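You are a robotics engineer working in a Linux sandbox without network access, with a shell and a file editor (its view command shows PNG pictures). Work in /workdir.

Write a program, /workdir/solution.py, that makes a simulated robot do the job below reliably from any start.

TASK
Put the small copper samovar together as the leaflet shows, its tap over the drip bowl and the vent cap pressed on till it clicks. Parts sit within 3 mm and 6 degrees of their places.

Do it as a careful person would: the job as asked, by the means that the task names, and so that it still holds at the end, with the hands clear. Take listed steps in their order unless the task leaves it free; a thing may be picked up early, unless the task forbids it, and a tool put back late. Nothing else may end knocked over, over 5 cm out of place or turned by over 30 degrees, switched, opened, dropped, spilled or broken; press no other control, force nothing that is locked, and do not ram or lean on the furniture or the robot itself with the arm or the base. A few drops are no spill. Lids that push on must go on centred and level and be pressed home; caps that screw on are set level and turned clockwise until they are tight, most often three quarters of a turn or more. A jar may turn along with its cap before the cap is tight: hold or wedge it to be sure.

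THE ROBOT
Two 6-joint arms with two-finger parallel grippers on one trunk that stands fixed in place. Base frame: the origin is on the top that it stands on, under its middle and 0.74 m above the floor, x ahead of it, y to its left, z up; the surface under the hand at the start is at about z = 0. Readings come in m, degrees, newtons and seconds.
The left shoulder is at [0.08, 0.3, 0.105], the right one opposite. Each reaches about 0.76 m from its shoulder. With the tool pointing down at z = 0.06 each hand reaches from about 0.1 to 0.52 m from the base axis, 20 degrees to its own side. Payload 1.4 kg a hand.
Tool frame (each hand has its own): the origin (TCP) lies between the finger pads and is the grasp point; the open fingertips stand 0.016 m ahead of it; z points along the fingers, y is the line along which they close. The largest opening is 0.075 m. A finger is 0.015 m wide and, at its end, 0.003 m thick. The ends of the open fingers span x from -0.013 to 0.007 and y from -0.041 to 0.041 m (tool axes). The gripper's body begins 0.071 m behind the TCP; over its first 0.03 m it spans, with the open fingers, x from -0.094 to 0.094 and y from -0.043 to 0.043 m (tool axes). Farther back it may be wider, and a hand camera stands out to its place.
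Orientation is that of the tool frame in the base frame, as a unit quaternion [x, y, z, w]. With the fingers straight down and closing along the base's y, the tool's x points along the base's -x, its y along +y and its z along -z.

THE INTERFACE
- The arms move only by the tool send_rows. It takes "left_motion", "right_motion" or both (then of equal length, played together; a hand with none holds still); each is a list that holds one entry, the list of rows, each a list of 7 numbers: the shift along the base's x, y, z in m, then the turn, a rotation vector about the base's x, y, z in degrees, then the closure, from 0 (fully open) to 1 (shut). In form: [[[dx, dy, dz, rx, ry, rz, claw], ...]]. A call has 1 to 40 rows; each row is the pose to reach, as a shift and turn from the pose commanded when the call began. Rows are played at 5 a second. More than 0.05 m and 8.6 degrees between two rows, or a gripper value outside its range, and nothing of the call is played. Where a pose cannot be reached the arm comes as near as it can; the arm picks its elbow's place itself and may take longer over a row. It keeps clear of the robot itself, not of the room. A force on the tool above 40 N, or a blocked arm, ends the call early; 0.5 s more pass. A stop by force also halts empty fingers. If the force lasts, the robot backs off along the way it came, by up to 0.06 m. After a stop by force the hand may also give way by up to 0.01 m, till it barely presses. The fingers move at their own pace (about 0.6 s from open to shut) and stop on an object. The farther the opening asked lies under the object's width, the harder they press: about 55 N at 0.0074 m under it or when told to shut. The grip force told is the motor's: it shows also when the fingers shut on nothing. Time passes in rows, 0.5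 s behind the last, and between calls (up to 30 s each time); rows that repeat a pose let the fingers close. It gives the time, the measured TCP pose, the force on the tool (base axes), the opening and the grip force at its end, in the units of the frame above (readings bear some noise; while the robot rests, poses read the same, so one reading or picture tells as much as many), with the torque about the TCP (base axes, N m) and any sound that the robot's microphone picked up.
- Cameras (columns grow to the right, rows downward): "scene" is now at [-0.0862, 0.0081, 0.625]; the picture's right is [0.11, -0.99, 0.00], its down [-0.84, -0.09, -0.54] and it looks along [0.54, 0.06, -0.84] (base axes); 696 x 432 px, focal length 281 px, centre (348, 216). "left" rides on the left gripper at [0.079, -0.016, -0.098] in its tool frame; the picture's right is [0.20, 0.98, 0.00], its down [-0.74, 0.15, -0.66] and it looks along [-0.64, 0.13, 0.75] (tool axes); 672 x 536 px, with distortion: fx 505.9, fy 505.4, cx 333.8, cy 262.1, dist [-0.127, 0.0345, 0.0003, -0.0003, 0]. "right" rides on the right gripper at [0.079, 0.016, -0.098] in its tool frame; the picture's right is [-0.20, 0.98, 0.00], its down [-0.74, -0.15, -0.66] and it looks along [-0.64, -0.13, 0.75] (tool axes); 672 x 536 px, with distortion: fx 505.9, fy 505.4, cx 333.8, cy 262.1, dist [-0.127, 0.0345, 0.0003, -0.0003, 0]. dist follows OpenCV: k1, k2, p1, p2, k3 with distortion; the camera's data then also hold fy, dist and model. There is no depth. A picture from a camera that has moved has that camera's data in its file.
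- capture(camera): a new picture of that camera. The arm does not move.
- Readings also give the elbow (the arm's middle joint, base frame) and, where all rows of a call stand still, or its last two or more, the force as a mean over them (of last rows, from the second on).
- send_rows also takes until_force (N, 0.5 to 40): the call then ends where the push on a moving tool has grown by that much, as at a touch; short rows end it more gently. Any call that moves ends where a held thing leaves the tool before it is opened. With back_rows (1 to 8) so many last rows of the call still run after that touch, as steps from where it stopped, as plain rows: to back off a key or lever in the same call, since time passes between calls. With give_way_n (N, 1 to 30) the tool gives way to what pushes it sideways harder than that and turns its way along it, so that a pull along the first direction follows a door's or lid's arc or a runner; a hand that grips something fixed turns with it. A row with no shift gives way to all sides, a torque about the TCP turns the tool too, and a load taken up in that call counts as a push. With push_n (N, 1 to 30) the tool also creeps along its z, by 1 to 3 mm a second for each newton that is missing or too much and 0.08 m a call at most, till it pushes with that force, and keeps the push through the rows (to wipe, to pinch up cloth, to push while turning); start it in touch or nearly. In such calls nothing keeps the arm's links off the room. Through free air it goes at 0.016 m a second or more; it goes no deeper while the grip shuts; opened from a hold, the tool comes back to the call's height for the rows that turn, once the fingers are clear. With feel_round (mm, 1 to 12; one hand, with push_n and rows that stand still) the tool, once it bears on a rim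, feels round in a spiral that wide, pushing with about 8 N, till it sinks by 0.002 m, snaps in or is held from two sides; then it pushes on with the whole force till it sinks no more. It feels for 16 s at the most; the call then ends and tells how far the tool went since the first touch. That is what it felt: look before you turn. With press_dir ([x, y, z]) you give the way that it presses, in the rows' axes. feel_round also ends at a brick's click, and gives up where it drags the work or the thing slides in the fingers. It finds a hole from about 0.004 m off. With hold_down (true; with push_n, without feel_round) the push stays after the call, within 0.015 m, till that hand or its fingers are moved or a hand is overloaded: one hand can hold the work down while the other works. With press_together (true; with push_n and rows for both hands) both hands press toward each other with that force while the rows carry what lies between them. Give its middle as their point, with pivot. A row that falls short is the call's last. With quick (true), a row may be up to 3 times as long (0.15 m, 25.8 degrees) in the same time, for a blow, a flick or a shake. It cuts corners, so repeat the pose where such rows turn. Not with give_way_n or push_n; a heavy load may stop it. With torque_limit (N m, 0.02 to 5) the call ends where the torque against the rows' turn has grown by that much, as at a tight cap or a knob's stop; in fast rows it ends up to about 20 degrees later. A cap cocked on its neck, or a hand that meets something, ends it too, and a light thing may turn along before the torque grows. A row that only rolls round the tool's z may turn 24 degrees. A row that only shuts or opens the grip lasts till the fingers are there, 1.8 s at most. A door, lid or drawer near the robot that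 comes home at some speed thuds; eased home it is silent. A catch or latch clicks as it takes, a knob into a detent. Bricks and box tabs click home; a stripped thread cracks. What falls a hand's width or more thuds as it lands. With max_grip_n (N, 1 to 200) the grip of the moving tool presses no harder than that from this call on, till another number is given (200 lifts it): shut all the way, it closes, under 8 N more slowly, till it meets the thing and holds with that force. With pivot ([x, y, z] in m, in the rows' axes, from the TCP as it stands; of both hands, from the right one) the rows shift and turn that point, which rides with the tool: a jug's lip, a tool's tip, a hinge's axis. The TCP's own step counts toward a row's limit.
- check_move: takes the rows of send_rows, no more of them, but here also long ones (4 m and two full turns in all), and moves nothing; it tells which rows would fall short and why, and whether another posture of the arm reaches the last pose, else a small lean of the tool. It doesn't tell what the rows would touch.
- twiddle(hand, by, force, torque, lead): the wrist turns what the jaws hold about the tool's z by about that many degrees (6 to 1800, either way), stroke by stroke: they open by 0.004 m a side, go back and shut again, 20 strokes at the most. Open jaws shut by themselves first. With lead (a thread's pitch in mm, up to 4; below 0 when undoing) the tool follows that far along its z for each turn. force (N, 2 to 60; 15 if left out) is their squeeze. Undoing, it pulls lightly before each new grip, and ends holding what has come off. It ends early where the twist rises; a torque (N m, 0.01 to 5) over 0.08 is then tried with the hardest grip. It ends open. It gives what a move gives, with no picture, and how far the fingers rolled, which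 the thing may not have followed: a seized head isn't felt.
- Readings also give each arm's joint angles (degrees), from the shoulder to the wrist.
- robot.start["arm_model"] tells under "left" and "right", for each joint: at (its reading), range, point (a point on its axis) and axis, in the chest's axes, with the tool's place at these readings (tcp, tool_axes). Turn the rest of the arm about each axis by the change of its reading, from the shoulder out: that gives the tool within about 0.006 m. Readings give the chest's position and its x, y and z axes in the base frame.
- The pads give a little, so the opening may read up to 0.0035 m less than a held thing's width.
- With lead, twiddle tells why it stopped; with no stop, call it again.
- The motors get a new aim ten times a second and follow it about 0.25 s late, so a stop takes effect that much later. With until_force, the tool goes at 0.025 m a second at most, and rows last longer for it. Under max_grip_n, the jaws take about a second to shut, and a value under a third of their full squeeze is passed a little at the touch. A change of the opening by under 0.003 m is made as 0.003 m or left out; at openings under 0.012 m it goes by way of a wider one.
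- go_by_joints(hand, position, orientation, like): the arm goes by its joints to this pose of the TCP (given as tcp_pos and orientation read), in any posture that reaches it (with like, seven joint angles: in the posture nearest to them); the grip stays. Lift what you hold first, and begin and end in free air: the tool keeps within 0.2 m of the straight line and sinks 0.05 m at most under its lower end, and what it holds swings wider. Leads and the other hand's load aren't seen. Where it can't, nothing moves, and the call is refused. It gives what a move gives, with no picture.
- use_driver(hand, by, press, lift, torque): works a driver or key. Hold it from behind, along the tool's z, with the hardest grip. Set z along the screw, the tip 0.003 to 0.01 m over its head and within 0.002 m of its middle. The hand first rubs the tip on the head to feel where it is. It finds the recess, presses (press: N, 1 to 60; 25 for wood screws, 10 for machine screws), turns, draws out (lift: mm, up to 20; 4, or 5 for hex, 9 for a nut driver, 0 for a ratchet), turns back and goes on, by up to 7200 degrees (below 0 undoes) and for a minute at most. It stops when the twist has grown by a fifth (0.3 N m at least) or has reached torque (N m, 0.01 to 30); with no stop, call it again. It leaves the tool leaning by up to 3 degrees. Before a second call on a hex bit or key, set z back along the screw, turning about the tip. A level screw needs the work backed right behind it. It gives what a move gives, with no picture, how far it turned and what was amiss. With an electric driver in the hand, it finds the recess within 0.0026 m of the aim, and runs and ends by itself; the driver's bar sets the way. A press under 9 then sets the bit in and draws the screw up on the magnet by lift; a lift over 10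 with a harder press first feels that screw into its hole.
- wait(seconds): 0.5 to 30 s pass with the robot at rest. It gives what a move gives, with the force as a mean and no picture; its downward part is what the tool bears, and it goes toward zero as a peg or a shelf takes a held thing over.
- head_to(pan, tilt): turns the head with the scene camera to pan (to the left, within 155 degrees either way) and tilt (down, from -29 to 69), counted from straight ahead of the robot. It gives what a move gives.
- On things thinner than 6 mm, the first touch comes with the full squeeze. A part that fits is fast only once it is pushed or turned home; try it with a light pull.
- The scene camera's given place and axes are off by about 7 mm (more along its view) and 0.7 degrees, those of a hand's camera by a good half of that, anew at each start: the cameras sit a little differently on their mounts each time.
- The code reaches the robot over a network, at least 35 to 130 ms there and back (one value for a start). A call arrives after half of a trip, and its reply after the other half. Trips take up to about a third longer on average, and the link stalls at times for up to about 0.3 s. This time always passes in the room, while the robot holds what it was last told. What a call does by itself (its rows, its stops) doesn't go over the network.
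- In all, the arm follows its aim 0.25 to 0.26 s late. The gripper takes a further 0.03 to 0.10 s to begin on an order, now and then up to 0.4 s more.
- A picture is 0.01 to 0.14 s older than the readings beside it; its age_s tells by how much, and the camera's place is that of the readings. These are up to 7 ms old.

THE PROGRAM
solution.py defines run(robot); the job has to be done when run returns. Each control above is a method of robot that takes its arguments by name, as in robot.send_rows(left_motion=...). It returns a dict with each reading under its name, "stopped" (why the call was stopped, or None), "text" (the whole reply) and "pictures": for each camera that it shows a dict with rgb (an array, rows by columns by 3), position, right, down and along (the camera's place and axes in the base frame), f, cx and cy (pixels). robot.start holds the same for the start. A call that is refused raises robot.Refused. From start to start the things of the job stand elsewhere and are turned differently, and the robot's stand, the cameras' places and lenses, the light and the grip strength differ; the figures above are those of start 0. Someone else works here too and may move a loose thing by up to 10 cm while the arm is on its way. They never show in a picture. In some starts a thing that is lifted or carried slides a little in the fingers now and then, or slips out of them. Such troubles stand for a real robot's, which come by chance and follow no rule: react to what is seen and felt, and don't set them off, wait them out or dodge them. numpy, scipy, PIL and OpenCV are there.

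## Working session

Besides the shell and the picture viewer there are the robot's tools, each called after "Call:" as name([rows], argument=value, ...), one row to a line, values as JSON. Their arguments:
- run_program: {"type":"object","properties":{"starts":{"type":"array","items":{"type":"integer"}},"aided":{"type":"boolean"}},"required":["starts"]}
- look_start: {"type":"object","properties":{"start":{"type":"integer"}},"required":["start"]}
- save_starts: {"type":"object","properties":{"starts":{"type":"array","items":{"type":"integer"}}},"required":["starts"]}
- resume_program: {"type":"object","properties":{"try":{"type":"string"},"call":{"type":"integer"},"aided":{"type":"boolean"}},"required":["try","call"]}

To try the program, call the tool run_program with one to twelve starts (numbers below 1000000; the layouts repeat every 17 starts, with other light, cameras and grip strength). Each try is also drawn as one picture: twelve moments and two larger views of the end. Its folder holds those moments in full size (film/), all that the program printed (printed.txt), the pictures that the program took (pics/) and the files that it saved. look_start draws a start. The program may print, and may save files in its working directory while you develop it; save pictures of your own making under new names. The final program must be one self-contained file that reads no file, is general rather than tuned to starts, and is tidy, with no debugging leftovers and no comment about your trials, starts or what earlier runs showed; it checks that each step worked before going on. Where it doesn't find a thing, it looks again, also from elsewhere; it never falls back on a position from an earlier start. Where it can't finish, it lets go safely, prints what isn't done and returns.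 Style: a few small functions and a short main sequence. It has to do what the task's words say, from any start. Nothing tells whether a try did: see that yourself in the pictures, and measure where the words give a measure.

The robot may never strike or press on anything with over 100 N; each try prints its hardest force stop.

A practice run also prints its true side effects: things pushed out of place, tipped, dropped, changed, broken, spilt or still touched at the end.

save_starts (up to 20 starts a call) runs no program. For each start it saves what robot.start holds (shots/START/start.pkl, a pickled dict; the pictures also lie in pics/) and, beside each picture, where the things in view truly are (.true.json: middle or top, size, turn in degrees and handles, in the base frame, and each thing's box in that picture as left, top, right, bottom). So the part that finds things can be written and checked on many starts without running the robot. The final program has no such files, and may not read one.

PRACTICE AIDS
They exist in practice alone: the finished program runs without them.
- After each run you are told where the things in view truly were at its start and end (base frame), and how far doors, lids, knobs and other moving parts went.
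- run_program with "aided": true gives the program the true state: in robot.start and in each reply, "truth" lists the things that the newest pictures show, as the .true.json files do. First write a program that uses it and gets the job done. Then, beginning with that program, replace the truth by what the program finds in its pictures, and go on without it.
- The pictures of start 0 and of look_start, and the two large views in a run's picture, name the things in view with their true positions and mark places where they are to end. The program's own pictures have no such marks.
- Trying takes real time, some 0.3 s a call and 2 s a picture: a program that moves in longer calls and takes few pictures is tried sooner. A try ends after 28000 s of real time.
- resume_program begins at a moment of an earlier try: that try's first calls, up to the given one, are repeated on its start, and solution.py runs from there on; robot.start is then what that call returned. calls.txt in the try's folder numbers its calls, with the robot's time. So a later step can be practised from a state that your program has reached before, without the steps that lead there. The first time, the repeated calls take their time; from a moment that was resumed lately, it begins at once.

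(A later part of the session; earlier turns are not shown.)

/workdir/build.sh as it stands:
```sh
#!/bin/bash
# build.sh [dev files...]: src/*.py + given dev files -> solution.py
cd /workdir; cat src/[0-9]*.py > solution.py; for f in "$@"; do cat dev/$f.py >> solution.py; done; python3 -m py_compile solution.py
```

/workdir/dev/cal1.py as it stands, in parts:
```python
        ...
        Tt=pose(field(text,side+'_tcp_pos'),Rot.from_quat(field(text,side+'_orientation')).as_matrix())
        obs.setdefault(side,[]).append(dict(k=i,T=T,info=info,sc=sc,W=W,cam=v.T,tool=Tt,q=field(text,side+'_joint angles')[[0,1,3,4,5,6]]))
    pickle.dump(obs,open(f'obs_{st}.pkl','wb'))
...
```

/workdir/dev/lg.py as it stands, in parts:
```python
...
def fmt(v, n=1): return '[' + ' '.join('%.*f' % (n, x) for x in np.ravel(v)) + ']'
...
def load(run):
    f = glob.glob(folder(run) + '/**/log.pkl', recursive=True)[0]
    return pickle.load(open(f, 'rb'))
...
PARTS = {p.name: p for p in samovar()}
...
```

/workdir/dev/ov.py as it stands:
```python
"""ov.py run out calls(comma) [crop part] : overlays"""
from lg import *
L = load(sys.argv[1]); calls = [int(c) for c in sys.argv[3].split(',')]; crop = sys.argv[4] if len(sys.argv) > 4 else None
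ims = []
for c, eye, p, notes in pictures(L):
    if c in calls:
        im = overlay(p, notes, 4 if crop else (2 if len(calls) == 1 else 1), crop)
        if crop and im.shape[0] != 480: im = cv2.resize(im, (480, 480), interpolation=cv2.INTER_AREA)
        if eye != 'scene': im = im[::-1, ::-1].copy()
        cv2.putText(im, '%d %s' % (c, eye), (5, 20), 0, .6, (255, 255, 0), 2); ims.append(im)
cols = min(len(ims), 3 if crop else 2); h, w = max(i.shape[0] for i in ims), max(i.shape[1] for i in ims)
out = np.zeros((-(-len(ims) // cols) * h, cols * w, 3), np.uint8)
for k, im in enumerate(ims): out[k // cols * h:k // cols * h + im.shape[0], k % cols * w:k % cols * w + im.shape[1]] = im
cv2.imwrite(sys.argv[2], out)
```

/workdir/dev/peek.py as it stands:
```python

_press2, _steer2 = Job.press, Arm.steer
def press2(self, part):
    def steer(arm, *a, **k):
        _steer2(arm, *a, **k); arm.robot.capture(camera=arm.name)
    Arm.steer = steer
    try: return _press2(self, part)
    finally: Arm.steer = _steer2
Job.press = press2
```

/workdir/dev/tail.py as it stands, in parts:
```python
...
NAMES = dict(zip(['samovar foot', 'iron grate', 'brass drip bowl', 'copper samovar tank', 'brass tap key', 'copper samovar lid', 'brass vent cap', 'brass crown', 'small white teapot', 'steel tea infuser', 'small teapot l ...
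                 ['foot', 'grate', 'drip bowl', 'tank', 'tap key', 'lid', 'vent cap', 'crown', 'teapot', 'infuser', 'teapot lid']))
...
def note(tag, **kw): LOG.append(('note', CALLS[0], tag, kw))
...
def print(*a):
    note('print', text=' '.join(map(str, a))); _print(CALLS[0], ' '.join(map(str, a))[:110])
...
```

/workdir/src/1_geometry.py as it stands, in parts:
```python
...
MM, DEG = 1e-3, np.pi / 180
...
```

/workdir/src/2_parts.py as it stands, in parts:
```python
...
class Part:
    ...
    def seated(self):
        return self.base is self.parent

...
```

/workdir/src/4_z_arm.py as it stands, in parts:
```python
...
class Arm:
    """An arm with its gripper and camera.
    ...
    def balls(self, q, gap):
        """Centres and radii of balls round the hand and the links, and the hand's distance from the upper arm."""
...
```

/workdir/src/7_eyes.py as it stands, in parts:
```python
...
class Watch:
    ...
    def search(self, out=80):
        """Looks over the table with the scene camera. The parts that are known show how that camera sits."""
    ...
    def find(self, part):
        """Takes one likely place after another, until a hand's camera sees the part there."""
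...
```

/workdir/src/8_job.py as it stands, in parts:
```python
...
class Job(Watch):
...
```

```bash
cd /workdir; ./build.sh tail
```

```text
(no output)
```

Call:
run_program(starts=[33,34,35,36,38,39], aided=true)

```text
start 33: the program ran to its end; ended at 431 s after 222 calls; force stops 0; side effects: none; picture: runs/021_start33/film.png
truly, at the start (base frame, m): iron grate middle [0.164, 0.068, 0.012], turned 0.0 degrees; copper samovar tank middle [0.429, 0.3, 0.07], turned -90.0 degrees; brass tap key middle [0.501, 0.104, 0.028], turned 68.0 degrees; copper samovar lid middle [0.46, -0.03, 0.02], turned -90.0 degrees; brass crown middle [0.526, -0.235, 0.018], turned 88.0 degrees; small white teapot middle [0.154, -0.046, 0.028], turned -106.0 degrees; steel tea infuser middle [0.3, 0.219, 0.026], turned -169.0 degrees; small teapot lid middle [0.339, -0.266, 0.013], turned 136.0 degrees; brass vent cap middle [0.571, -0.073, 0.008], turned 84.0 degrees; samovar foot middle [0.36, 0.11, 0.028], turned -90.0 degrees; green tray middle [0.38, 0.11, 0.01], turned -90.0 degrees; samovar leaflet middle [0.698, 0.115, 0.193], turned -91.0 degrees
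truly, at the end (base frame, m): brass drip bowl middle [0.291, 0.11, 0.024], turned 104.0 degrees; copper samovar tank middle [0.374, 0.11, 0.104], turned -90.0 degrees; brass tap key middle [0.316, 0.11, 0.094], turned 91.0 degrees; copper samovar lid middle [0.401, 0.11, 0.138], turned -90.0 degrees; brass crown middle [0.526, -0.235, 0.018], turned 88.0 degrees; small white teapot middle [0.154, -0.046, 0.028], turned -106.0 degrees; steel tea infuser middle [0.276, 0.3, 0.026], turned -167.0 degrees; small teapot lid middle [0.339, -0.266, 0.013], turned 136.0 degrees; brass vent cap middle [0.571, -0.073, 0.008], turned 84.0 degrees
219 Trying again: no grip reaches the vent cap.
219 Trying again: no grip reaches the vent cap.
219 Trying again: no grip reaches the vent cap.
219 Trying again: no grip reaches the vent cap.
219 Trying again: no grip reaches the vent cap.
219 Trying again: no grip reaches the vent cap.
219 Trying again: no grip reaches the vent cap.
219 Trying again: no grip reaches the vent cap.
219 Trying again: no grip reaches the vent cap.
219 Trying again: no grip reaches the vent cap.
219 Trying again: no grip reaches the vent cap.
219 Trying again: no grip reaches the vent cap.
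219 Stopped: the vent cap could not be put in its place.
222 Not in place: vent cap, crown, teapot, infuser, teapot lid.
222 calls 222 cpu 332 clock 431.1

start 34: the program ran to its end; ended at 711 s after 409 calls; force stops 0; side effects: none; picture: runs/021_start34/film.png
truly, at the start (base frame, m): iron grate middle [0.125, 0.156, 0.012], turned -170.0 degrees; brass drip bowl middle [0.17, 0.35, 0.013], turned -144.0 degrees; copper samovar tank middle [0.471, 0.3, 0.07], turned 165.0 degrees; brass tap key middle [0.551, -0.093, 0.022], turned -71.0 degrees; copper samovar lid middle [0.46, -0.03, 0.02], turned -90.0 degrees; brass crown middle [0.508, -0.168, 0.024], turned -12.0 degrees; small white teapot middle [0.449, -0.284, 0.028], turned 157.0 degrees; steel tea infuser middle [0.314, 0.384, 0.026], turned -93.0 degrees; small teapot lid middle [0.149, 0.01, 0.013], turned -65.0 degrees; brass vent cap middle [0.185, 0.246, 0.009], turned -155.0 degrees; samovar foot middle [0.36, 0.11, 0.028], turned -90.0 degrees; green tray middle [0.38, 0.11, 0.01], turned -90.0 degrees; samovar leaflet middle [0.705, 0.136, 0.193], turned -90.0 degrees
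truly, at the end (base frame, m): brass drip bowl middle [0.292, 0.11, 0.024], turned 156.0 degrees; copper samovar tank middle [0.373, 0.11, 0.104], turned -90.0 degrees; brass tap key middle [0.316, 0.109, 0.094], turned -89.0 degrees; copper samovar lid middle [0.4, 0.111, 0.138], turned -90.0 degrees; brass crown middle [0.4, 0.11, 0.166], turned 2.0 degrees; small white teapot middle [0.399, 0.11, 0.204], turned -90.0 degrees; steel tea infuser middle [0.399, 0.11, 0.222], turned -153.0 degrees; small teapot lid middle [0.4, 0.11, 0.248], turned -20.0 degrees
316 Trying again: the teapot does not sit on its place.
409 The samovar is put together.
409 calls 409 cpu 139 clock 711.0

start 35: the program ran to its end; ended at 1332 s after 807 calls; force stops 0; side effects: none; picture: runs/021_start35/film.png
truly, at the start (base frame, m): iron grate middle [0.264, 0.155, 0.018], turned 70.0 degrees; brass drip bowl middle [0.251, 0.243, 0.019], turned 138.0 degrees; copper samovar tank middle [0.432, 0.193, 0.07], turned 81.0 degrees; brass tap key middle [0.141, 0.135, 0.022], turned 115.0 degrees; copper samovar lid middle [0.46, -0.13, 0.02], turned -90.0 degrees; brass crown middle [0.506, -0.248, 0.024], turned 109.0 degrees; small white teapot middle [0.375, -0.27, 0.034], turned -90.0 degrees; steel tea infuser middle [0.149, 0.054, 0.02], turned 139.0 degrees; small teapot lid middle [0.198, -0.107, 0.016], turned -43.0 degrees; brass vent cap middle [0.365, -0.139, 0.015], turned -121.0 degrees; samovar foot middle [0.36, 0.01, 0.028], turned -90.0 degrees; green tray middle [0.38, 0.01, 0.01], turned -90.0 degrees; samovar leaflet middle [0.702, 0.021, 0.193], turned -89.0 degrees
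truly, at the end (base frame, m): brass drip bowl middle [0.291, 0.01, 0.024], turned 92.0 degrees; copper samovar tank middle [0.374, 0.01, 0.104], turned -90.0 degrees; brass tap key middle [0.317, 0.01, 0.094], turned 89.0 degrees; copper samovar lid middle [0.4, 0.011, 0.138], turned -90.0 degrees; brass crown middle [0.401, 0.01, 0.166], turned 162.0 degrees; small white teapot middle [0.402, 0.011, 0.204], turned -90.0 degrees; steel tea infuser middle [0.403, 0.01, 0.222], turned 112.0 degrees; small teapot lid middle [0.403, 0.01, 0.248], turned 4.0 degrees; brass vent cap middle [0.443, 0.012, 0.143], turned -150.0 degrees
584 Trying again: the tap key does not sit on its place.
655 Trying again: stopped in row 5 (left hand): the held thing left the tool; the commanded pose is now the measur
671 Trying again: stopped in row 6 (left hand): the held thing left the tool; the commanded pose is now the measur
807 The samovar is put together.
807 calls 807 cpu 339 clock 1331.9

start 36: the program ran to its end; ended at 1060 s after 295 calls; force stops 0; side effects: none; picture: runs/021_start36/film.png
truly, at the start (base frame, m): iron grate middle [0.141, 0.206, 0.012], turned -90.0 degrees; brass drip bowl middle [0.219, 0.082, 0.019], turned 6.0 degrees; copper samovar tank middle [0.407, 0.228, 0.07], turned -106.0 degrees; brass tap key middle [0.183, -0.154, 0.028], turned 112.0 degrees; copper samovar lid middle [0.42, -0.248, 0.02], turned 0.0 degrees; brass crown middle [0.38, -0.428, 0.018], turned 153.0 degrees; small white teapot middle [0.261, -0.297, 0.034], turned 2.0 degrees; steel tea infuser middle [0.062, 0.11, 0.02], turned -31.0 degrees; small teapot lid middle [0.058, -0.15, 0.013], turned 34.0 degrees; brass vent cap middle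 [0.263, -0.193, 0.015], turned -155.0 degrees; samovar foot middle [0.31, -0.04, 0.028], turned -90.0 degrees; green tray middle [0.33, -0.04, 0.01], turned -90.0 degrees; samovar leaflet middle [0.651, -0.053, 0.193], turned -89.0 degrees
truly, at the end (base frame, m): brass drip bowl middle [0.241, -0.04, 0.024], turned -8.0 degrees; copper samovar tank middle [0.324, -0.04, 0.104], turned -89.0 degrees; brass tap key middle [0.267, -0.041, 0.094], turned 90.0 degrees; copper samovar lid middle [0.35, -0.039, 0.138], turned -89.0 degrees; brass crown middle [0.38, -0.428, 0.018], turned 153.0 degrees; small white teapot middle [0.261, -0.297, 0.034], turned 2.0 degrees; steel tea infuser middle [0.062, 0.11, 0.02], turned -31.0 degrees; small teapot lid middle [0.058, -0.15, 0.013], turned 34.0 degrees; brass vent cap middle [0.266, 0.114, 0.015], turned 101.0 degrees
213 Trying again: the vent cap does not stay where it was seen.
217 Trying again: the vent cap is not where it was.
234 Trying again: the vent cap does not stay where it was seen.
250 Trying again: the vent cap does not stay where it was seen.
269 Trying again: the vent cap does not show in the fingers.
278 Trying again: the left arm fell short.
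279 Trying again: the right arm fell short.
280 Trying again: the left arm fell short.
281 Trying again: the left arm fell short.
282 Trying again: the left arm fell short.
283 Trying again: the left arm fell short.
284 Trying again: the left arm fell short.
284 Stopped: the vent cap could not be put in its place.
295 Not in place: vent cap, crown, teapot, infuser, teapot lid.
295 calls 295 cpu 667 clock 1060.0

start 38: the program ran to its end; ended at 653 s after 394 calls; force stops 0; side effects: none; picture: runs/021_start38/film.png
truly, at the start (base frame, m): iron grate middle [0.317, 0.134, 0.018], turned 70.0 degrees; brass drip bowl middle [0.146, 0.153, 0.013], turned 130.0 degrees; copper samovar tank middle [0.401, 0.285, 0.07], turned -92.0 degrees; brass tap key middle [0.57, -0.192, 0.022], turned 177.0 degrees; copper samovar lid middle [0.46, -0.13, 0.02], turned -90.0 degrees; brass crown middle [0.433, -0.257, 0.024], turned -16.0 degrees; small white teapot middle [0.272, -0.222, 0.034], turned -1.0 degrees; steel tea infuser middle [0.458, 0.139, 0.026], turned 107.0 degrees; small teapot lid middle [0.374, -0.341, 0.013], turned 94.0 degrees; brass vent cap middle [0.178, -0.166, 0.009], turned -125.0 degrees; samovar foot middle [0.36, 0.01, 0.028], turned -90.0 degrees; green tray middle [0.38, 0.01, 0.01], turned -90.0 degrees; samovar leaflet middle [0.706, -0.003, 0.193], turned -91.0 degrees
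truly, at the end (base frame, m): brass drip bowl middle [0.293, 0.011, 0.024], turned 100.0 degrees; copper samovar tank middle [0.375, 0.01, 0.104], turned -89.0 degrees; brass tap key middle [0.317, 0.009, 0.094], turned -88.0 degrees; copper samovar lid middle [0.402, 0.01, 0.138], turned -90.0 degrees; brass crown middle [0.401, 0.01, 0.166], turned 15.0 degrees; small white teapot middle [0.402, 0.009, 0.204], turned -90.0 degrees; steel tea infuser middle [0.402, 0.009, 0.222], turned 89.0 degrees; small teapot lid middle [0.403, 0.009, 0.248], turned 124.0 degrees; brass vent cap middle [0.445, 0.009, 0.143], turned -67.0 degrees
394 The samovar is put together.
394 calls 394 cpu 114 clock 652.6

start 39: the program ran to its end; ended at 706 s after 430 calls; force stops 0; side effects: none; picture: runs/021_start39/film.png
truly, at the start (base frame, m): iron grate middle [0.178, -0.183, 0.012], turned -57.0 degrees; brass drip bowl middle [0.269, 0.297, 0.019], turned -141.0 degrees; copper samovar tank middle [0.454, 0.239, 0.07], turned -100.0 degrees; brass tap key middle [0.437, -0.383, 0.022], turned 150.0 degrees; copper samovar lid middle [0.46, -0.13, 0.02], turned -90.0 degrees; brass crown middle [0.534, -0.343, 0.018], turned -93.0 degrees; small white teapot middle [0.353, -0.271, 0.034], turned 88.0 degrees; steel tea infuser middle [0.137, 0.13, 0.02], turned 68.0 degrees; small teapot lid middle [0.27, -0.177, 0.019], turned -60.0 degrees; brass vent cap middle [0.335, -0.082, 0.015], turned -156.0 degrees; samovar foot middle [0.36, 0.01, 0.028], turned -90.0 degrees; green tray middle [0.38, 0.01, 0.01], turned -90.0 degrees; samovar leaflet middle [0.702, -0.017, 0.193], turned -88.0 degrees
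truly, at the end (base frame, m): brass drip bowl middle [0.292, 0.011, 0.024], turned 159.0 degrees; copper samovar tank middle [0.374, 0.009, 0.104], turned -85.0 degrees; brass tap key middle [0.317, 0.004, 0.094], turned -84.0 degrees; copper samovar lid middle [0.401, 0.012, 0.138], turned -85.0 degrees; brass crown middle [0.401, 0.011, 0.166], turned -45.0 degrees; small white teapot middle [0.401, 0.011, 0.204], turned -87.0 degrees; steel tea infuser middle [0.401, 0.01, 0.222], turned 26.0 degrees; small teapot lid middle [0.402, 0.01, 0.248], turned -42.0 degrees; brass vent cap middle [0.444, 0.016, 0.143], turned 169.0 degrees
230 Trying again: the vent cap met something on the way in.
430 The samovar is put together.
430 calls 430 cpu 139 clock 705.6
```

```bash
cd /workdir/dev; export OMP_NUM_THREADS=1; python3 rep.py 021 | cut -c1-600; python3 pr.py 021 | cut -c1-220
```

```text
021_start33 L16 calls 222 regrips {'tap key': 2} | OFF vent cap[128 -183 -134] y0 t90 crown[126 -345 -148] y0 t0 teapot[-246 -156 -176] y-16 t0 infuser[-124 190 -196] y0 t0 teapot lid[-61 -376 -235] y0 t0
     16:[infuser moved 84 during None] 219:Trying again: no grip reaches the vent cap. 219:Trying again: no grip reaches the vent cap. 219:Trying again: no grip reaches the vent cap. 219:Trying again: no grip reaches the vent cap. 219:Trying again: no grip reaches the vent cap. 219:Trying again: no grip reaches the vent cap. 219:Trying again: no grip reaches the vent cap. 219:Trying again: no grip reaches the vent cap. 219:Trying again: no grip reaches the vent cap. 219:Trying again: no grip reaches the vent cap. 219:Trying again: no grip reaches the vent cap. 219:Trying again: no grip reaches
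021_start34 L0 calls 409 regrips {'vent cap': 2, 'teapot': 2} 257:snap(vent cap) 
     316:teapot does not sit on its place. 409:The samovar is put together.
021_start35 L1 calls 807 regrips {'tank': 3, 'tap key': 4, 'lid': 3, 'crown': 5, 'teapot': 3, 'infuser': 3, 'teapot lid': 3} 266:snap(vent cap) 671:thud(crown) | OFF infuser[3 0 0] y0 t0 teapot lid[3 0 0] y0 t0
     584:tap key does not sit on its place. 655:STOP stopped in row 5 (left hand): the held t 655:Trying again: stopped in row 5 (left hand): the held thing l 671:STOP stopped in row 6 (left hand): the held t 671:Trying again: stopped in row 6 (left hand): the held thing l 807:The samovar is put together.
021_start36 L2 calls 295 regrips {} | OFF vent cap[-127 154 -127] y0 t0 crown[30 -388 -148] y0 t0 teapot[-89 -257 -170] y-88 t0 infuser[-288 150 -202] y0 t0 teapot lid[-292 -110 -235] y0 t0
     213:vent cap does not stay where it was seen. 217:vent cap is not where it was. 234:vent cap does not stay where it was seen. 250:vent cap does not stay where it was seen. 269:vent cap does not show in the fingers. 278:left arm fell short. 279:right arm fell short. 280:left arm fell short. 281:left arm fell short. 282:left arm fell short. 283:left arm fell short. 284:left arm fell short. 284:Stopped: the vent cap could not be put in its place. 295:Not in place: vent cap, crown, teapot, infuser, teapot lid.
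021_start38 L4 calls 394 regrips {'teapot': 2} 241:snap(vent cap) | OFF teapot lid[3 -1 0] y0 t0
     327:[infuser moved 3 during infuser] 394:The samovar is put together.
021_start39 L5 calls 430 regrips {'vent cap': 2, 'teapot': 2} 287:snap(vent cap) | OFF tank[0 -1 0] y5 t0 tap key[0 -6 0] y6 t0 lid[1 2 0] y5 t0 vent cap[1 6 1] y0 t0 teapot[1 1 0] y3 t0
     217:[vent cap moved 4 during vent cap] 230:vent cap met something on the way in. 430:The samovar is put together.
021_start34 259 pitch 26 head -4 -2.5/4 -2.4/4 -2.2/1 -2.1/-2 -3.4/-3 -2.2/7 -1.2/10 -0.9/5 -0.1/7 0.6/12 1.3/10 SNAP 3.0/16
021_start35 268 pitch 31 head 30 -3.7/2 -3.6/3 -2.8/3 -1.7/9 -1.1/6 -0.5/1 -0.1/10 0.5/3 1.4/14 1.9/15 SNAP 3.4/15
021_start38 243 pitch 31 head 30 -4.9/-2 -2.0/4 -1.8/8 -2.0/6 -1.5/9 -1.1/-1 -0.2/10 -0.1/2 1.0/13 1.8/7 SNAP 2.7/16
021_start39 289 pitch 31 head -29 -0.2/5 -2.1/-4 -1.7/6 -1.7/6 -1.8/5 -1.3/7 -0.4/-1 0.1/9 0.8/12 1.1/13 1.7/12 SNAP 3.3/13
```

```bash
cd /workdir/dev; export OMP_NUM_THREADS=1; python3 lg.py 021_start36 see 195 285 | grep -E "cap|print|>" | cut -c1-170 | head -70
```

```text
196  see r vent cap  ok 0.28/0.46 inn [3.3 -2.3 -0.4] [-16 -7 0] MOVED e-t [-0.1 -0.4 -3.1] tilt 77/0
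199  see r vent cap  FAIL 0.28/0.35 inn [-2.6 -0.7 -1.7] [1 0 -0]  e-t [0.3 -1.3 -1.5] tilt 77/0
199 >find vent cap
199 >inspect vent cap
201  see r vent cap  ok 0.31/0.43 inn [-1.1 -2.3 0.3] [-14 10 0] MOVED e-t [0.1 -1.3 -2.0] tilt 88/0
203  see r vent cap  FAIL 0.22/0.32 inn [2.9 -0.4 0.4] [1 1 0]  e-t [-0.0 -1.1 -1.4] tilt 88/0
203 >find vent cap
203 >inspect vent cap
205  see r vent cap  FAIL 0.33/0.41 inn [1.0 0.5 0.5] [0 -0 0]  e-t [0.0 -1.1 -1.4] tilt 88/0
208  see r vent cap  ok 0.41/0.50 inn [3.9 2.4 -1.3] [13 -6 -0] MOVED e-t [-0.4 -0.3 -3.6] tilt 82/0
211  see r vent cap  FAIL 0.29/0.36 inn [1.4 -0.9 0.0] [-0 6 -0]  e-t [-0.1 -1.5 -1.5] tilt 81/0
211 >find vent cap
211 >inspect vent cap
213  see r vent cap  ok 0.32/0.43 inn [0.4 0.9 1.2] [2 19 0] MOVED e-t [0.5 -2.1 -3.7] tilt 99/0
213 print {'text': 'Trying again: the vent cap does not stay where it was seen.'}
213 >pick vent cap
215  see r vent cap  ok 0.41/0.42 inn [2.0 1.3 1.9] [1 1 0]  e-t [0.1 0.6 -1.5] tilt 100/0
217  see r vent cap  FAIL 0.35/0.40 inn [1.1 0.2 1.1] [0 0 -0]  e-t [0.1 0.6 -1.5] tilt 100/0
217 print {'text': 'Trying again: the vent cap is not where it was.'}
218 >pick vent cap
220  see r vent cap  FAIL 0.21/0.33 inn [2.0 -0.8 1.2] [-0 -1 0]  e-t [0.1 0.7 -1.5] tilt 100/0
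220 >find vent cap
220 >inspect vent cap
222  see r vent cap  ok 0.46/0.46 inn [0.8 0.1 0.3] [0 0 -0]  e-t [-0.3 0.3 -1.5] tilt 100/0
224  see r vent cap  FAIL 0.20/0.35 inn [-2.2 0.8 -1.1] [-0 1 -0]  e-t [-0.4 0.4 -1.5] tilt 100/0
224 >find vent cap
224 >inspect vent cap
226  see r vent cap  ok 0.44/0.45 inn [0.7 0.1 0.3] [0 0 -0]  e-t [-0.7 0.1 -1.5] tilt 100/0
228  see r vent cap  FAIL 0.16/0.33 inn [-0.1 0.0 0.0] [-0 0 -0]  e-t [-0.8 0.2 -1.5] tilt 100/0
228 >find vent cap
228 >inspect vent cap
230  see r vent cap  ok 0.41/0.42 inn [0.8 0.3 0.5] [0 0 -0]  e-t [-1.0 0.2 -1.5] tilt 100/0
232  see r vent cap  FAIL 0.18/0.31 inn [2.7 -1.2 1.5] [-0 -1 -0]  e-t [-1.1 0.3 -1.5] tilt 100/0
232 >find vent cap
232 >inspect vent cap
234  see r vent cap  ok 0.44/0.45 inn [1.1 0.1 0.8] [0 0 -0]  e-t [-1.1 0.1 -1.5] tilt 101/0
234 print {'text': 'Trying again: the vent cap does not stay where it was seen.'}
234 >pick vent cap
236  see r vent cap  FAIL 0.18/0.33 inn [0.2 -0.1 0.1] [-0 -0 -0]  e-t [-1.1 0.2 -1.4] tilt 101/0
236 >find vent cap
236 >inspect vent cap
238  see r vent cap  ok 0.44/0.45 inn [0.6 0.0 0.4] [0 0 -0]  e-t [-1.2 0.1 -1.5] tilt 101/0
240  see r vent cap  FAIL 0.21/0.34 inn [-2.0 0.8 -0.9] [-0 1 0]  e-t [-1.2 0.1 -1.4] tilt 101/0
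240 >find vent cap
240 >inspect vent cap
242  see r vent cap  ok 0.42/0.41 inn [1.2 0.1 0.8] [-0 0 -0]  e-t [-1.3 -0.0 -1.5] tilt 101/0
244  see r vent cap  FAIL 0.20/0.34 inn [-2.5 0.9 -1.2] [-0 1 0]  e-t [-1.3 0.0 -1.4] tilt 101/0
244 >find vent cap
244 >inspect vent cap
246  see r vent cap  ok 0.43/0.47 inn [0.5 0.3 0.4] [0 0 0]  e-t [-1.3 0.0 -1.4] tilt 101/0
248  see r vent cap  FAIL 0.21/0.34 inn [-2.4 0.9 -1.2] [-0 1 -0]  e-t [-1.4 0.1 -1.4] tilt 101/0
248 >find vent cap
248 >inspect vent cap
250  see r vent cap  ok 0.41/0.43 inn [0.7 0.0 0.4] [0 -0 -0]  e-t [-1.4 -0.1 -1.4] tilt 101/0
250 print {'text': 'Trying again: the vent cap does not stay where it was seen.'}
250 >pick vent cap
253  see r vent cap  ok 0.46/0.52 inn [1.4 -0.8 1.0] [0 -5 -0] MOVED e-t [-2.0 -1.3 -2.1] tilt 96/0
255  see r vent cap  ok 0.44/0.45 inn [0.2 0.6 -0.2] [1 -0 -0]  e-t [-1.7 -2.0 -1.4] tilt 96/0
260 >take right
262  see r vent cap HELD FAIL 0.36/0.36 inn [-1.4 -0.1 1.0] [1 1 0]  e-t [-1.1 -2.5 -1.7] tilt 96/4
262 >inspect vent cap
265  see l vent cap HELD FAIL 0.27/0.32 inn [-1.7 -1.4 -4.8] [-0 -0 -0]  e-t [-1.9 -2.6 -1.7] tilt 96/4
267  see l vent cap HELD FAIL 0.25/0.32 inn [0.9 -1.6 -0.8] [-0 0 -0]  e-t [-2.0 -2.7 -2.7] tilt 96/4
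269 print {'text': 'Trying again: the vent cap does not show in the fingers.'}
269 >put vent cap
271 >line_up vent cap
272  see r vent cap HELD FAIL 0.39/0.40 inn [-1.2 -0.2 0.8] [0 1 -0]  e-t [-6.2 1.0 -1.6] tilt 90/6
274  see r vent cap HELD FAIL 0.31/0.32 inn [-1.4 -0.4 1.1] [-0 0 -0]  e-t [-5.0 1.6 -1.5] tilt 90/6
274 >inspect vent cap
277  see l vent cap HELD FAIL 0.09/0.21 inn [0.0 0.1 0.7] [-0 -0 0]  e-t [-5.0 1.5 -0.5] tilt 90/6
```

```bash
cd /workdir/dev; export OMP_NUM_THREADS=1; python3 lg.py 021_start36 see 0 197 | grep -E "see . vent cap" | cut -c1-170 | head -30; python3 lg.py 021_start36 all 277 283 | cut -c1-170 | grep -v " see "
```

```text
11  see l vent cap  ok 0.58 inn [1.6 -0.3 8.1] [68 69 -69] MAKEOUT e-t [8.7 1.2 -0.8] tilt 89/0
11  see l vent cap  ok 0.59 inn [0.6 -0.2 0.9] [-2 -2 -0]  e-t [8.8 1.0 -0.7] tilt 87/0
18  see l vent cap  FAIL 0.26 inn [0.6 0.9 0.7] [-2 -2 -0]  e-t [7.7 2.6 -1.3] tilt 87/0
24  see r vent cap  FAIL 0.20 inn [-0.1 -0.9 2.6] [1 -1 0]  e-t [4.5 1.5 -1.3] tilt 87/0
26  see r vent cap  FAIL 0.22 inn [-1.4 0.1 4.5] [-0 5 0]  e-t [2.8 0.8 -1.3] tilt 87/0
30  see r vent cap  FAIL 0.29 inn [0.1 0.4 3.5] [-5 5 0]  e-t [1.9 1.3 -1.3] tilt 87/0
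50  see r vent cap  FAIL 0.20 inn [1.8 1.3 -0.6] [-1 1 -0]  e-t [-1.3 2.2 -1.3] tilt 87/0
84  see l vent cap  FAIL 0.28 inn [1.2 0.7 1.8] [-1 -1 0]  e-t [-0.5 1.7 -1.3] tilt 87/0
86  see l vent cap  FAIL 0.00 inn [0.1 0.3 -0.1] [-0 -0 0]  e-t [-0.6 1.6 -1.3] tilt 87/0
91  see l vent cap  FAIL 0.25 inn [0.5 0.8 0.2] [-1 -2 0]  e-t [-0.9 1.5 -1.3] tilt 87/0
93  see l vent cap  FAIL 0.17 inn [0.5 0.3 0.6] [-1 -0 0]  e-t [-1.2 1.1 -1.3] tilt 87/0
95  see l vent cap  FAIL 0.00 inn [0.0 0.0 0.0] [0 -0 0]  e-t [-1.5 1.0 -1.3] tilt 87/0
104  see l vent cap  FAIL 0.00 inn [0.0 -0.0 0.0] [-0 -0 -0]  e-t [-1.4 0.9 -1.3] tilt 87/0
129  see l vent cap  FAIL 0.31 inn [-2.9 -1.6 -2.6] [-2 -1 -0]  e-t [-1.6 -0.3 -1.3] tilt 87/0
131  see l vent cap  FAIL 0.26 inn [-0.9 0.3 -1.0] [-2 -1 0]  e-t [-1.4 -0.3 -1.3] tilt 87/0
133  see l vent cap  FAIL 0.20 inn [0.5 1.1 -0.1] [-0 1 -0]  e-t [-1.2 -0.3 -1.3] tilt 87/0
138  see l vent cap  FAIL 0.23 inn [-1.4 -0.7 -0.8] [-1 -2 0]  e-t [-1.1 -0.6 -1.3] tilt 87/0
140  see l vent cap  ok 0.58 inn [-0.0 -0.3 -0.1] [-1 -3 -0]  e-t [-1.4 -1.5 -1.3] tilt 85/0
142  see l vent cap  ok 0.49 inn [1.3 -0.0 1.2] [-0 -1 -0]  e-t [-1.2 -0.7 -1.4] tilt 84/0
155  see l vent cap  ok 0.56 inn [-1.2 0.7 -1.5] [1 -1 0]  e-t [-1.2 -1.0 -1.4] tilt 84/0
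170  see r vent cap  FAIL 0.33 inn [4.1 -1.8 0.9] [0 -0 -0]  e-t [-1.1 -0.6 -1.4] tilt 84/0
172  see r vent cap  FAIL 0.30 inn [3.6 -1.7 0.7] [1 0 -0]  e-t [-1.1 -0.6 -1.4] tilt 84/0
188  see r vent cap  FAIL 0.26 inn [-0.7 -0.5 -0.5] [1 2 -0]  e-t [-0.1 -0.6 -1.4] tilt 84/0
191  see r vent cap  FAIL 0.30/0.33 inn [-2.0 0.3 -0.9] [-0 1 0]  e-t [-0.2 -0.6 -1.4] tilt 84/0
193  see r vent cap  FAIL 0.28/0.35 inn [2.3 1.0 0.5] [0 -2 0]  e-t [-0.2 -0.6 -1.4] tilt 84/0
196  see r vent cap  ok 0.28/0.46 inn [3.3 -2.3 -0.4] [-16 -7 0] MOVED e-t [-0.1 -0.4 -3.1] tilt 77/0
278  play l tool [223.8 228.3 143.3] lag [0.0 0.0 0.0] [-0.0 -0.0 0.0] F [-3.6 -2.1 -2.3] open 16.2 
278 print {'text': 'Trying again: the left arm fell short.'}
279  play r tool [257.7 117.6 34.0] lag [0.0 0.0 0.0] [-0.0 0.0 0.0] F [-0.3 -1.6 2.1] open 14.3 load [269.2 117.5 24.7] tilt 89.7
279 print {'text': 'Trying again: the right arm fell short.'}
279 >put vent cap
280  play l tool [224.2 228.1 144.4] lag [0.0 0.0 0.0] [-0.0 0.0 -0.0] F [-0.6 -0.9 -0.6] open 16.2 
280 print {'text': 'Trying again: the left arm fell short.'}
280 >put vent cap
281  play l tool [224.1 228.0 144.4] lag [0.0 0.0 0.0] [-0.0 0.0 0.0] F [0.2 -0.6 -0.9] open 16.2 
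281 print {'text': 'Trying again: the left arm fell short.'}
281 >put vent cap
282  play l tool [224.0 227.9 144.4] lag [0.0 0.0 0.0] [0.0 0.0 -0.0] F [-0.6 0.5 0.4] open 16.2 
282 print {'text': 'Trying again: the left arm fell short.'}
282 >put vent cap
283  play l tool [223.9 227.8 144.4] lag [0.0 0.0 0.0] [0.0 0.0 -0.0] F [1.3 -0.1 0.2] open 16.2 
283 print {'text': 'Trying again: the left arm fell short.'}
283 >put vent cap
```

```bash
cd /workdir/dev; export OMP_NUM_THREADS=1; python3 - <<'E'
from lg import *
L=load('021_start36')
for e in L:
    if e[0]=='call' and e[1] in (276,278,279,280):
        kw=e[3]; k=[x for x in kw if 'motion' in x][0]; rows=np.array(kw[k][0])
        print(e[1],k,len(rows),fmt(rows[0],3),fmt(rows[-1],3)); print('   ',e[4]['text'][:420].replace('\n',' | ')); print('   ',e[4][k.split('_')[0]+'_joint angles'])
E
python3 ov.py 021_start36 /tmp/a.png 11,18,50,140,196,253 "vent cap"
```

```text
276 left_motion 4 [-0.013 -0.014 -0.006 -0.742 -0.601 -6.902 0.792] [-0.013 -0.014 -0.006 -0.742 -0.601 -6.902 0.792]
    clock: 894.8 | left_tcp_pos: [0.2214, 0.2233, 0.1491] | left_orientation: [0.541, 0.796, -0.171, 0.21] | left_contact_force: [1.6, 0.3, 2.5] | left_mean force: [2.21, 0.98, 2.6] | left_torque: [0.07, 0.11, 0.09] | left_opening: 0.0162 | left_gripper_force: 0.0 | left_joint angles: [10.7, -30.3, 0.0, 122.1, 72.6, 62.4, -53.9] | left_elbow: [-0.0511, 0.321, 0.3332] | right_tcp_pos: [0.2558, 0.1219, 0.0413] | right_orientation: [0.002, 0.997
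    [10.7, -30.3, 0.0, 122.1, 72.6, 62.4, -53.9]
278 left_motion 6 [0.011 0.010 -0.012 0.610 2.031 -5.581 0.792] [0.029 0.030 -0.036 -2.459 5.114 -16.024 0.792]
    clock: 896.2 | left_tcp_pos: [0.2267, 0.2258, 0.1454] | left_orientation: [0.552, 0.789, -0.174, 0.206] | left_contact_force: [-3.6, -2.1, -2.3] | left_torque: [0.05, -0.04, 0.07] | left_opening: 0.0162 | left_gripper_force: 0.2 | left_joint angles: [9.3, -28.5, 0.0, 122.0, 72.6, 61.7, -57.2] | left_elbow: [-0.0451, 0.3171, 0.3368] | left hand out of reach, approached as far as the arm can: row 1 (row 1: the arm would meet the other a
    [9.3, -28.5, 0.0, 122.0, 72.6, 61.7, -57.2]
279 right_motion 4 [-0.001 0.001 0.012 0.311 -0.027 0.299 1.000] [-0.004 0.003 0.037 0.932 -0.080 0.898 1.000]
    clock: 897.0 | left_tcp_pos: [0.2269, 0.2257, 0.1457] | left_orientation: [0.555, 0.786, -0.175, 0.207] | left_contact_force: [-2.8, -1.9, -3.2] | left_torque: [0.07, -0.06, 0.05] | left_opening: 0.0162 | left_gripper_force: 0.1 | left_joint angles: [9.2, -28.5, 0.0, 121.9, 72.7, 61.6, -57.7] | left_elbow: [-0.0451, 0.3171, 0.3368] | right_tcp_pos: [0.2558, 0.1218, 0.0411] | right_orientation: [0.002, 0.997, 0.018, 0.076] | right_contact_
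    [62.8, 45.3, 0.0, 59.7, 69.2, 96.8, 62.6]
280 left_motion 20 [0.013 0.015 0.006 0.786 0.546 6.920 0.792] [-0.080 0.408 0.094 3.451 6.346 143.170 0.792]
    clock: 921.1 | left_tcp_pos: [0.2271, 0.2256, 0.1465] | left_orientation: [0.555, 0.786, -0.174, 0.208] | left_contact_force: [-0.6, -0.9, -0.6] | left_torque: [0.07, -0.04, 0.07] | left_opening: 0.0162 | left_gripper_force: 0.1 | left_joint angles: [9.2, -28.5, 0.0, 121.8, 72.7, 61.5, -57.7] | left_elbow: [-0.0451, 0.3171, 0.3368] | left hand out of reach, approached as far as the arm can: row 1 (row 1: the arm would meet the other a
    [9.2, -28.5, 0.0, 121.8, 72.7, 61.5, -57.7]
```

View /tmp/a.png

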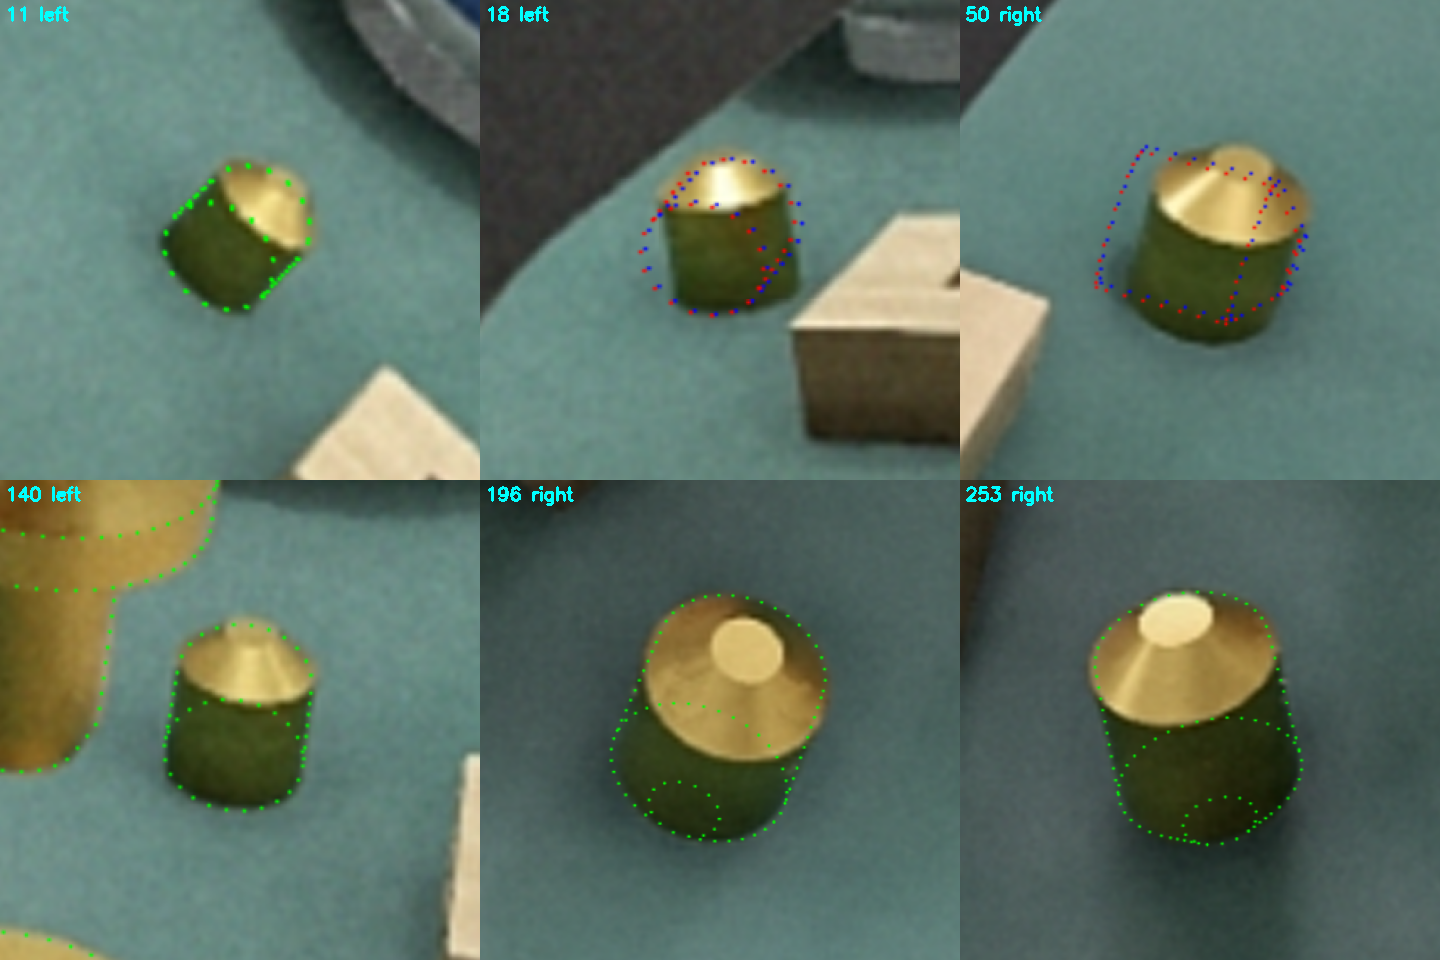

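```bash
cd /workdir/dev; export OMP_NUM_THREADS=1; python3 - <<'E'
from lg import *
import re
L=load('021_start36')
for e in L:
    if e[0]=='call' and e[1] in (278,279,280):
        t=e[4]['text']; print(e[1],t[t.find('out of reach')-12:][:420].replace('\n',' | '))
class R: pass
r=R(); r.start=pickle.load(open('/workdir/shots/2/start.pkl','rb')); A=[Arm(r,'left'),Arm(r,'right')]
for d in sorted(glob.glob('/workdir/runs/0[12][189]_*')+glob.glob('/workdir/runs/020*')):
    if not glob.glob(d+'/**/log.pkl',recursive=True): continue
    out=[]; other=[]
    for e in load(d):
        if e[0]=='call' and 'left_tcp_pos' in e[4] and 'right_tcp_pos' in e[4]:
            for a in A: a.note(e[4])
            (c1,r1,_),(c2,r2,_)=[a.balls(a.q,a.opening) for a in A]
            D=norm(c1[:,None]-c2,axis=-1)-r1[:,None]-r2; i,j=np.unravel_index(D.argmin(),D.shape)
            m=re.search(r'\(row \d+: ([^)]*)\)',e[4]['text'])
            if m and 'other arm' not in m.group(1): other.append('%d:%s'%(e[1],m.group(1)[:50]))
            if D.min()<.09: out.append('%d:%.0f(%d,%d)%s'%(e[1],D.min()/MM,i,j,'!' if 'other arm' in e[4]['text'] else ''))
    print(d.split('/')[-1],*out[:12],*other[:4])
print(len(r1))
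E
```

```text
278 ] | left hand out of reach, approached as far as the arm can: row 1 (row 1: the arm would meet the other arm; short by 0.013 m and 4.0 degrees) | right_tcp_pos: [0.2558, 0.1218, 0.0412] | right_orientation: [0.002, 0.997, 0.018, 0.076] | right_contact_force: [-0.5, -0.6, 1.0] | right_torque: [-0.02, 0.06, 0.03] | right_opening: 0.0143 | right_gripper_force: 51.4 | right_joint angles: [62.8, 45.3, 0.0, 59.7, 69.2, 96.8, 62.6] | right_e
279  | right hand out of reach, approached as far as the arm can: row 1 (row 1: the arm would meet the other arm; short by 0.013 m and 0.0 degrees) | right joints allow a turn about the tool's z of: [50.0, 0.0] | chest position: [-0.0001, -0.0001, 0.1049] | chest axes: [[1.0, 0.0, 0.0], [0.0, 1.0, 0.0], [0.0, 0.0, 1.0]] | head pan, tilt: [0.0, 58.0]
280 ] | left hand out of reach, approached as far as the arm can: row 1 (row 1: the arm would meet the other arm; short by 0.021 m and 7.0 degrees) | right_tcp_pos: [0.256, 0.1221, 0.0407] | right_orientation: [0.002, 0.997, 0.018, 0.077] | right_contact_force: [-1.7, -2.1, 0.5] | right_torque: [-0.01, 0.07, 0.02] | right_opening: 0.0143 | right_gripper_force: 50.8 | right_joint angles: [62.7, 45.4, 0.0, 59.6, 69.1, 96.9, 62.7] | right_el
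018_start20 12:79(13,84) 58:49(0,84) 163:the arm can't take that pose from this posture; sh
019_start25 52:83(6,84) 133:70(0,38) 134:70(0,38) 218:72(0,84) 220:72(0,84) 222:78(0,84) 223:81(0,84) 224:80(0,84) 225:81(0,84) 226:81(0,84) 227:53(0,84)
019_start26 148:84(0,2) 149:84(0,2) 348:84(0,84)
019_start28 143:55(0,62) 144:55(0,62)
019_start31 135:51(6,14) 136:49(6,14)
019_start32 165:81(0,54) 166:81(0,54)
019_start33 161:the arm can't take that pose from this posture; sh
020_start31 160:52(6,14) 161:51(6,14)
021_start33 156:the arm can't take that pose from this posture; sh
021_start34 126:40(12,18)! 127:39(12,18) 199:85(84,2) 201:83(84,2) 202:84(84,2) 203:84(84,2) 204:55(84,2)
021_start35 151:63(15,8) 152:63(15,8) 423:66(84,2) 425:79(84,2) 427:82(84,2) 428:85(84,2) 429:86(84,2) 430:86(84,2) 431:87(84,2) 540:63(63,2) 541:63(63,2) 735:87(84,2)
021_start36 55:85(84,2) 57:83(84,2) 59:80(84,2) 60:81(84,2) 61:81(84,2) 62:54(84,2) 118:70(0,2) 264:26(15,2) 266:31(63,2) 275:32(0,82) 276:25(14,8) 278:25(15,8)!
021_start38 90:83(84,2) 119:73(6,14) 120:73(6,14) 208:86(0,84)
021_start39 71:71(0,84) 73:75(0,84) 75:79(0,84) 76:84(0,84) 77:84(0,84) 78:83(0,84) 79:54(0,84) 131:56(6,14) 132:56(6,14)
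86
```

```bash
cd /workdir/dev; export OMP_NUM_THREADS=1; python3 lg.py 021_start35 see 415 470 | grep -E "audit|>pick|key|tank| foot|print" | cut -c1-150 | head -44
```

```text
433 >pick teapot
457 >pick crown
464  see l tank  ok 0.69 inn [0.4 1.1 0.3] [-0 0 0]  e-t [11.6 3.6 -0.3] tilt 0/0 yaw -7/-7
```

```bash
cd /workdir/dev; export OMP_NUM_THREADS=1; cat > yw.py <<'E'
"""yw.py run: true yaw / place changes of seated parts"""
from lg import *
for d in sorted(sum([glob.glob('/workdir/runs/%s*'%a) for a in sys.argv[1:]],[])):
    L=load(d); last={}; cur=''; out=[]; seated=set(['foot'])
    for e in L:
        if e[0]=='note':
            if e[2] in ('>pick','>put','>press','>audit'): cur=e[2][1:]+' '+str(e[3]['part'])
            if e[2]=='>verify': seated.add(e[3]['part'] if e[3]['part'] in PARTS else cur.split(' ',1)[1])
            if e[2]=='>pick': seated.discard(e[3]['part'])
            continue
        for t in e[4].get('truth') or []:
            n=NAMES.get(t['name'],t['name'])
            if n in seated and n in ('foot','tank','lid','tap key','teapot'):
                y=(t['yaw']+180)%180-90
                if abs(y-last.get(n,0))>=2: out.append('%d:%s %+d (%s)'%(e[1],n,y,cur)); last[n]=y
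    print(d.split('/')[-1],*out,sep=' | ')
E
python3 yw.py 018 019 020 021 | cut -c1-700
```

```text
018_start20 | 254:tank -2 (press vent cap)
019_start25
019_start26 | 188:tank -2 (put tap key) | 252:tap key +2 (press vent cap)
019_start28
019_start31 | 216:lid -2 (pick vent cap) | 217:tank -2 (pick vent cap) | 219:tank -4 (pick vent cap) | 219:tap key -4 (pick vent cap) | 219:lid -4 (pick vent cap) | 220:lid -7 (pick vent cap)
019_start32 | 231:tap key -2 (pick lid)
019_start33
020_start31
021_start33
021_start34 | 314:teapot -8 (put teapot) | 344:teapot +0 (put teapot)
021_start35 | 168:tank -7 (put tank) | 555:tank +0 (put tank)
021_start36
021_start38 | 164:tap key +2 (put tap key)
021_start39 | 214:tank +5 (pick vent cap) | 214:tap key +6 (pick vent cap) | 214:lid +5 (pick vent cap) | 363:teapot +3 (put teapot)
```

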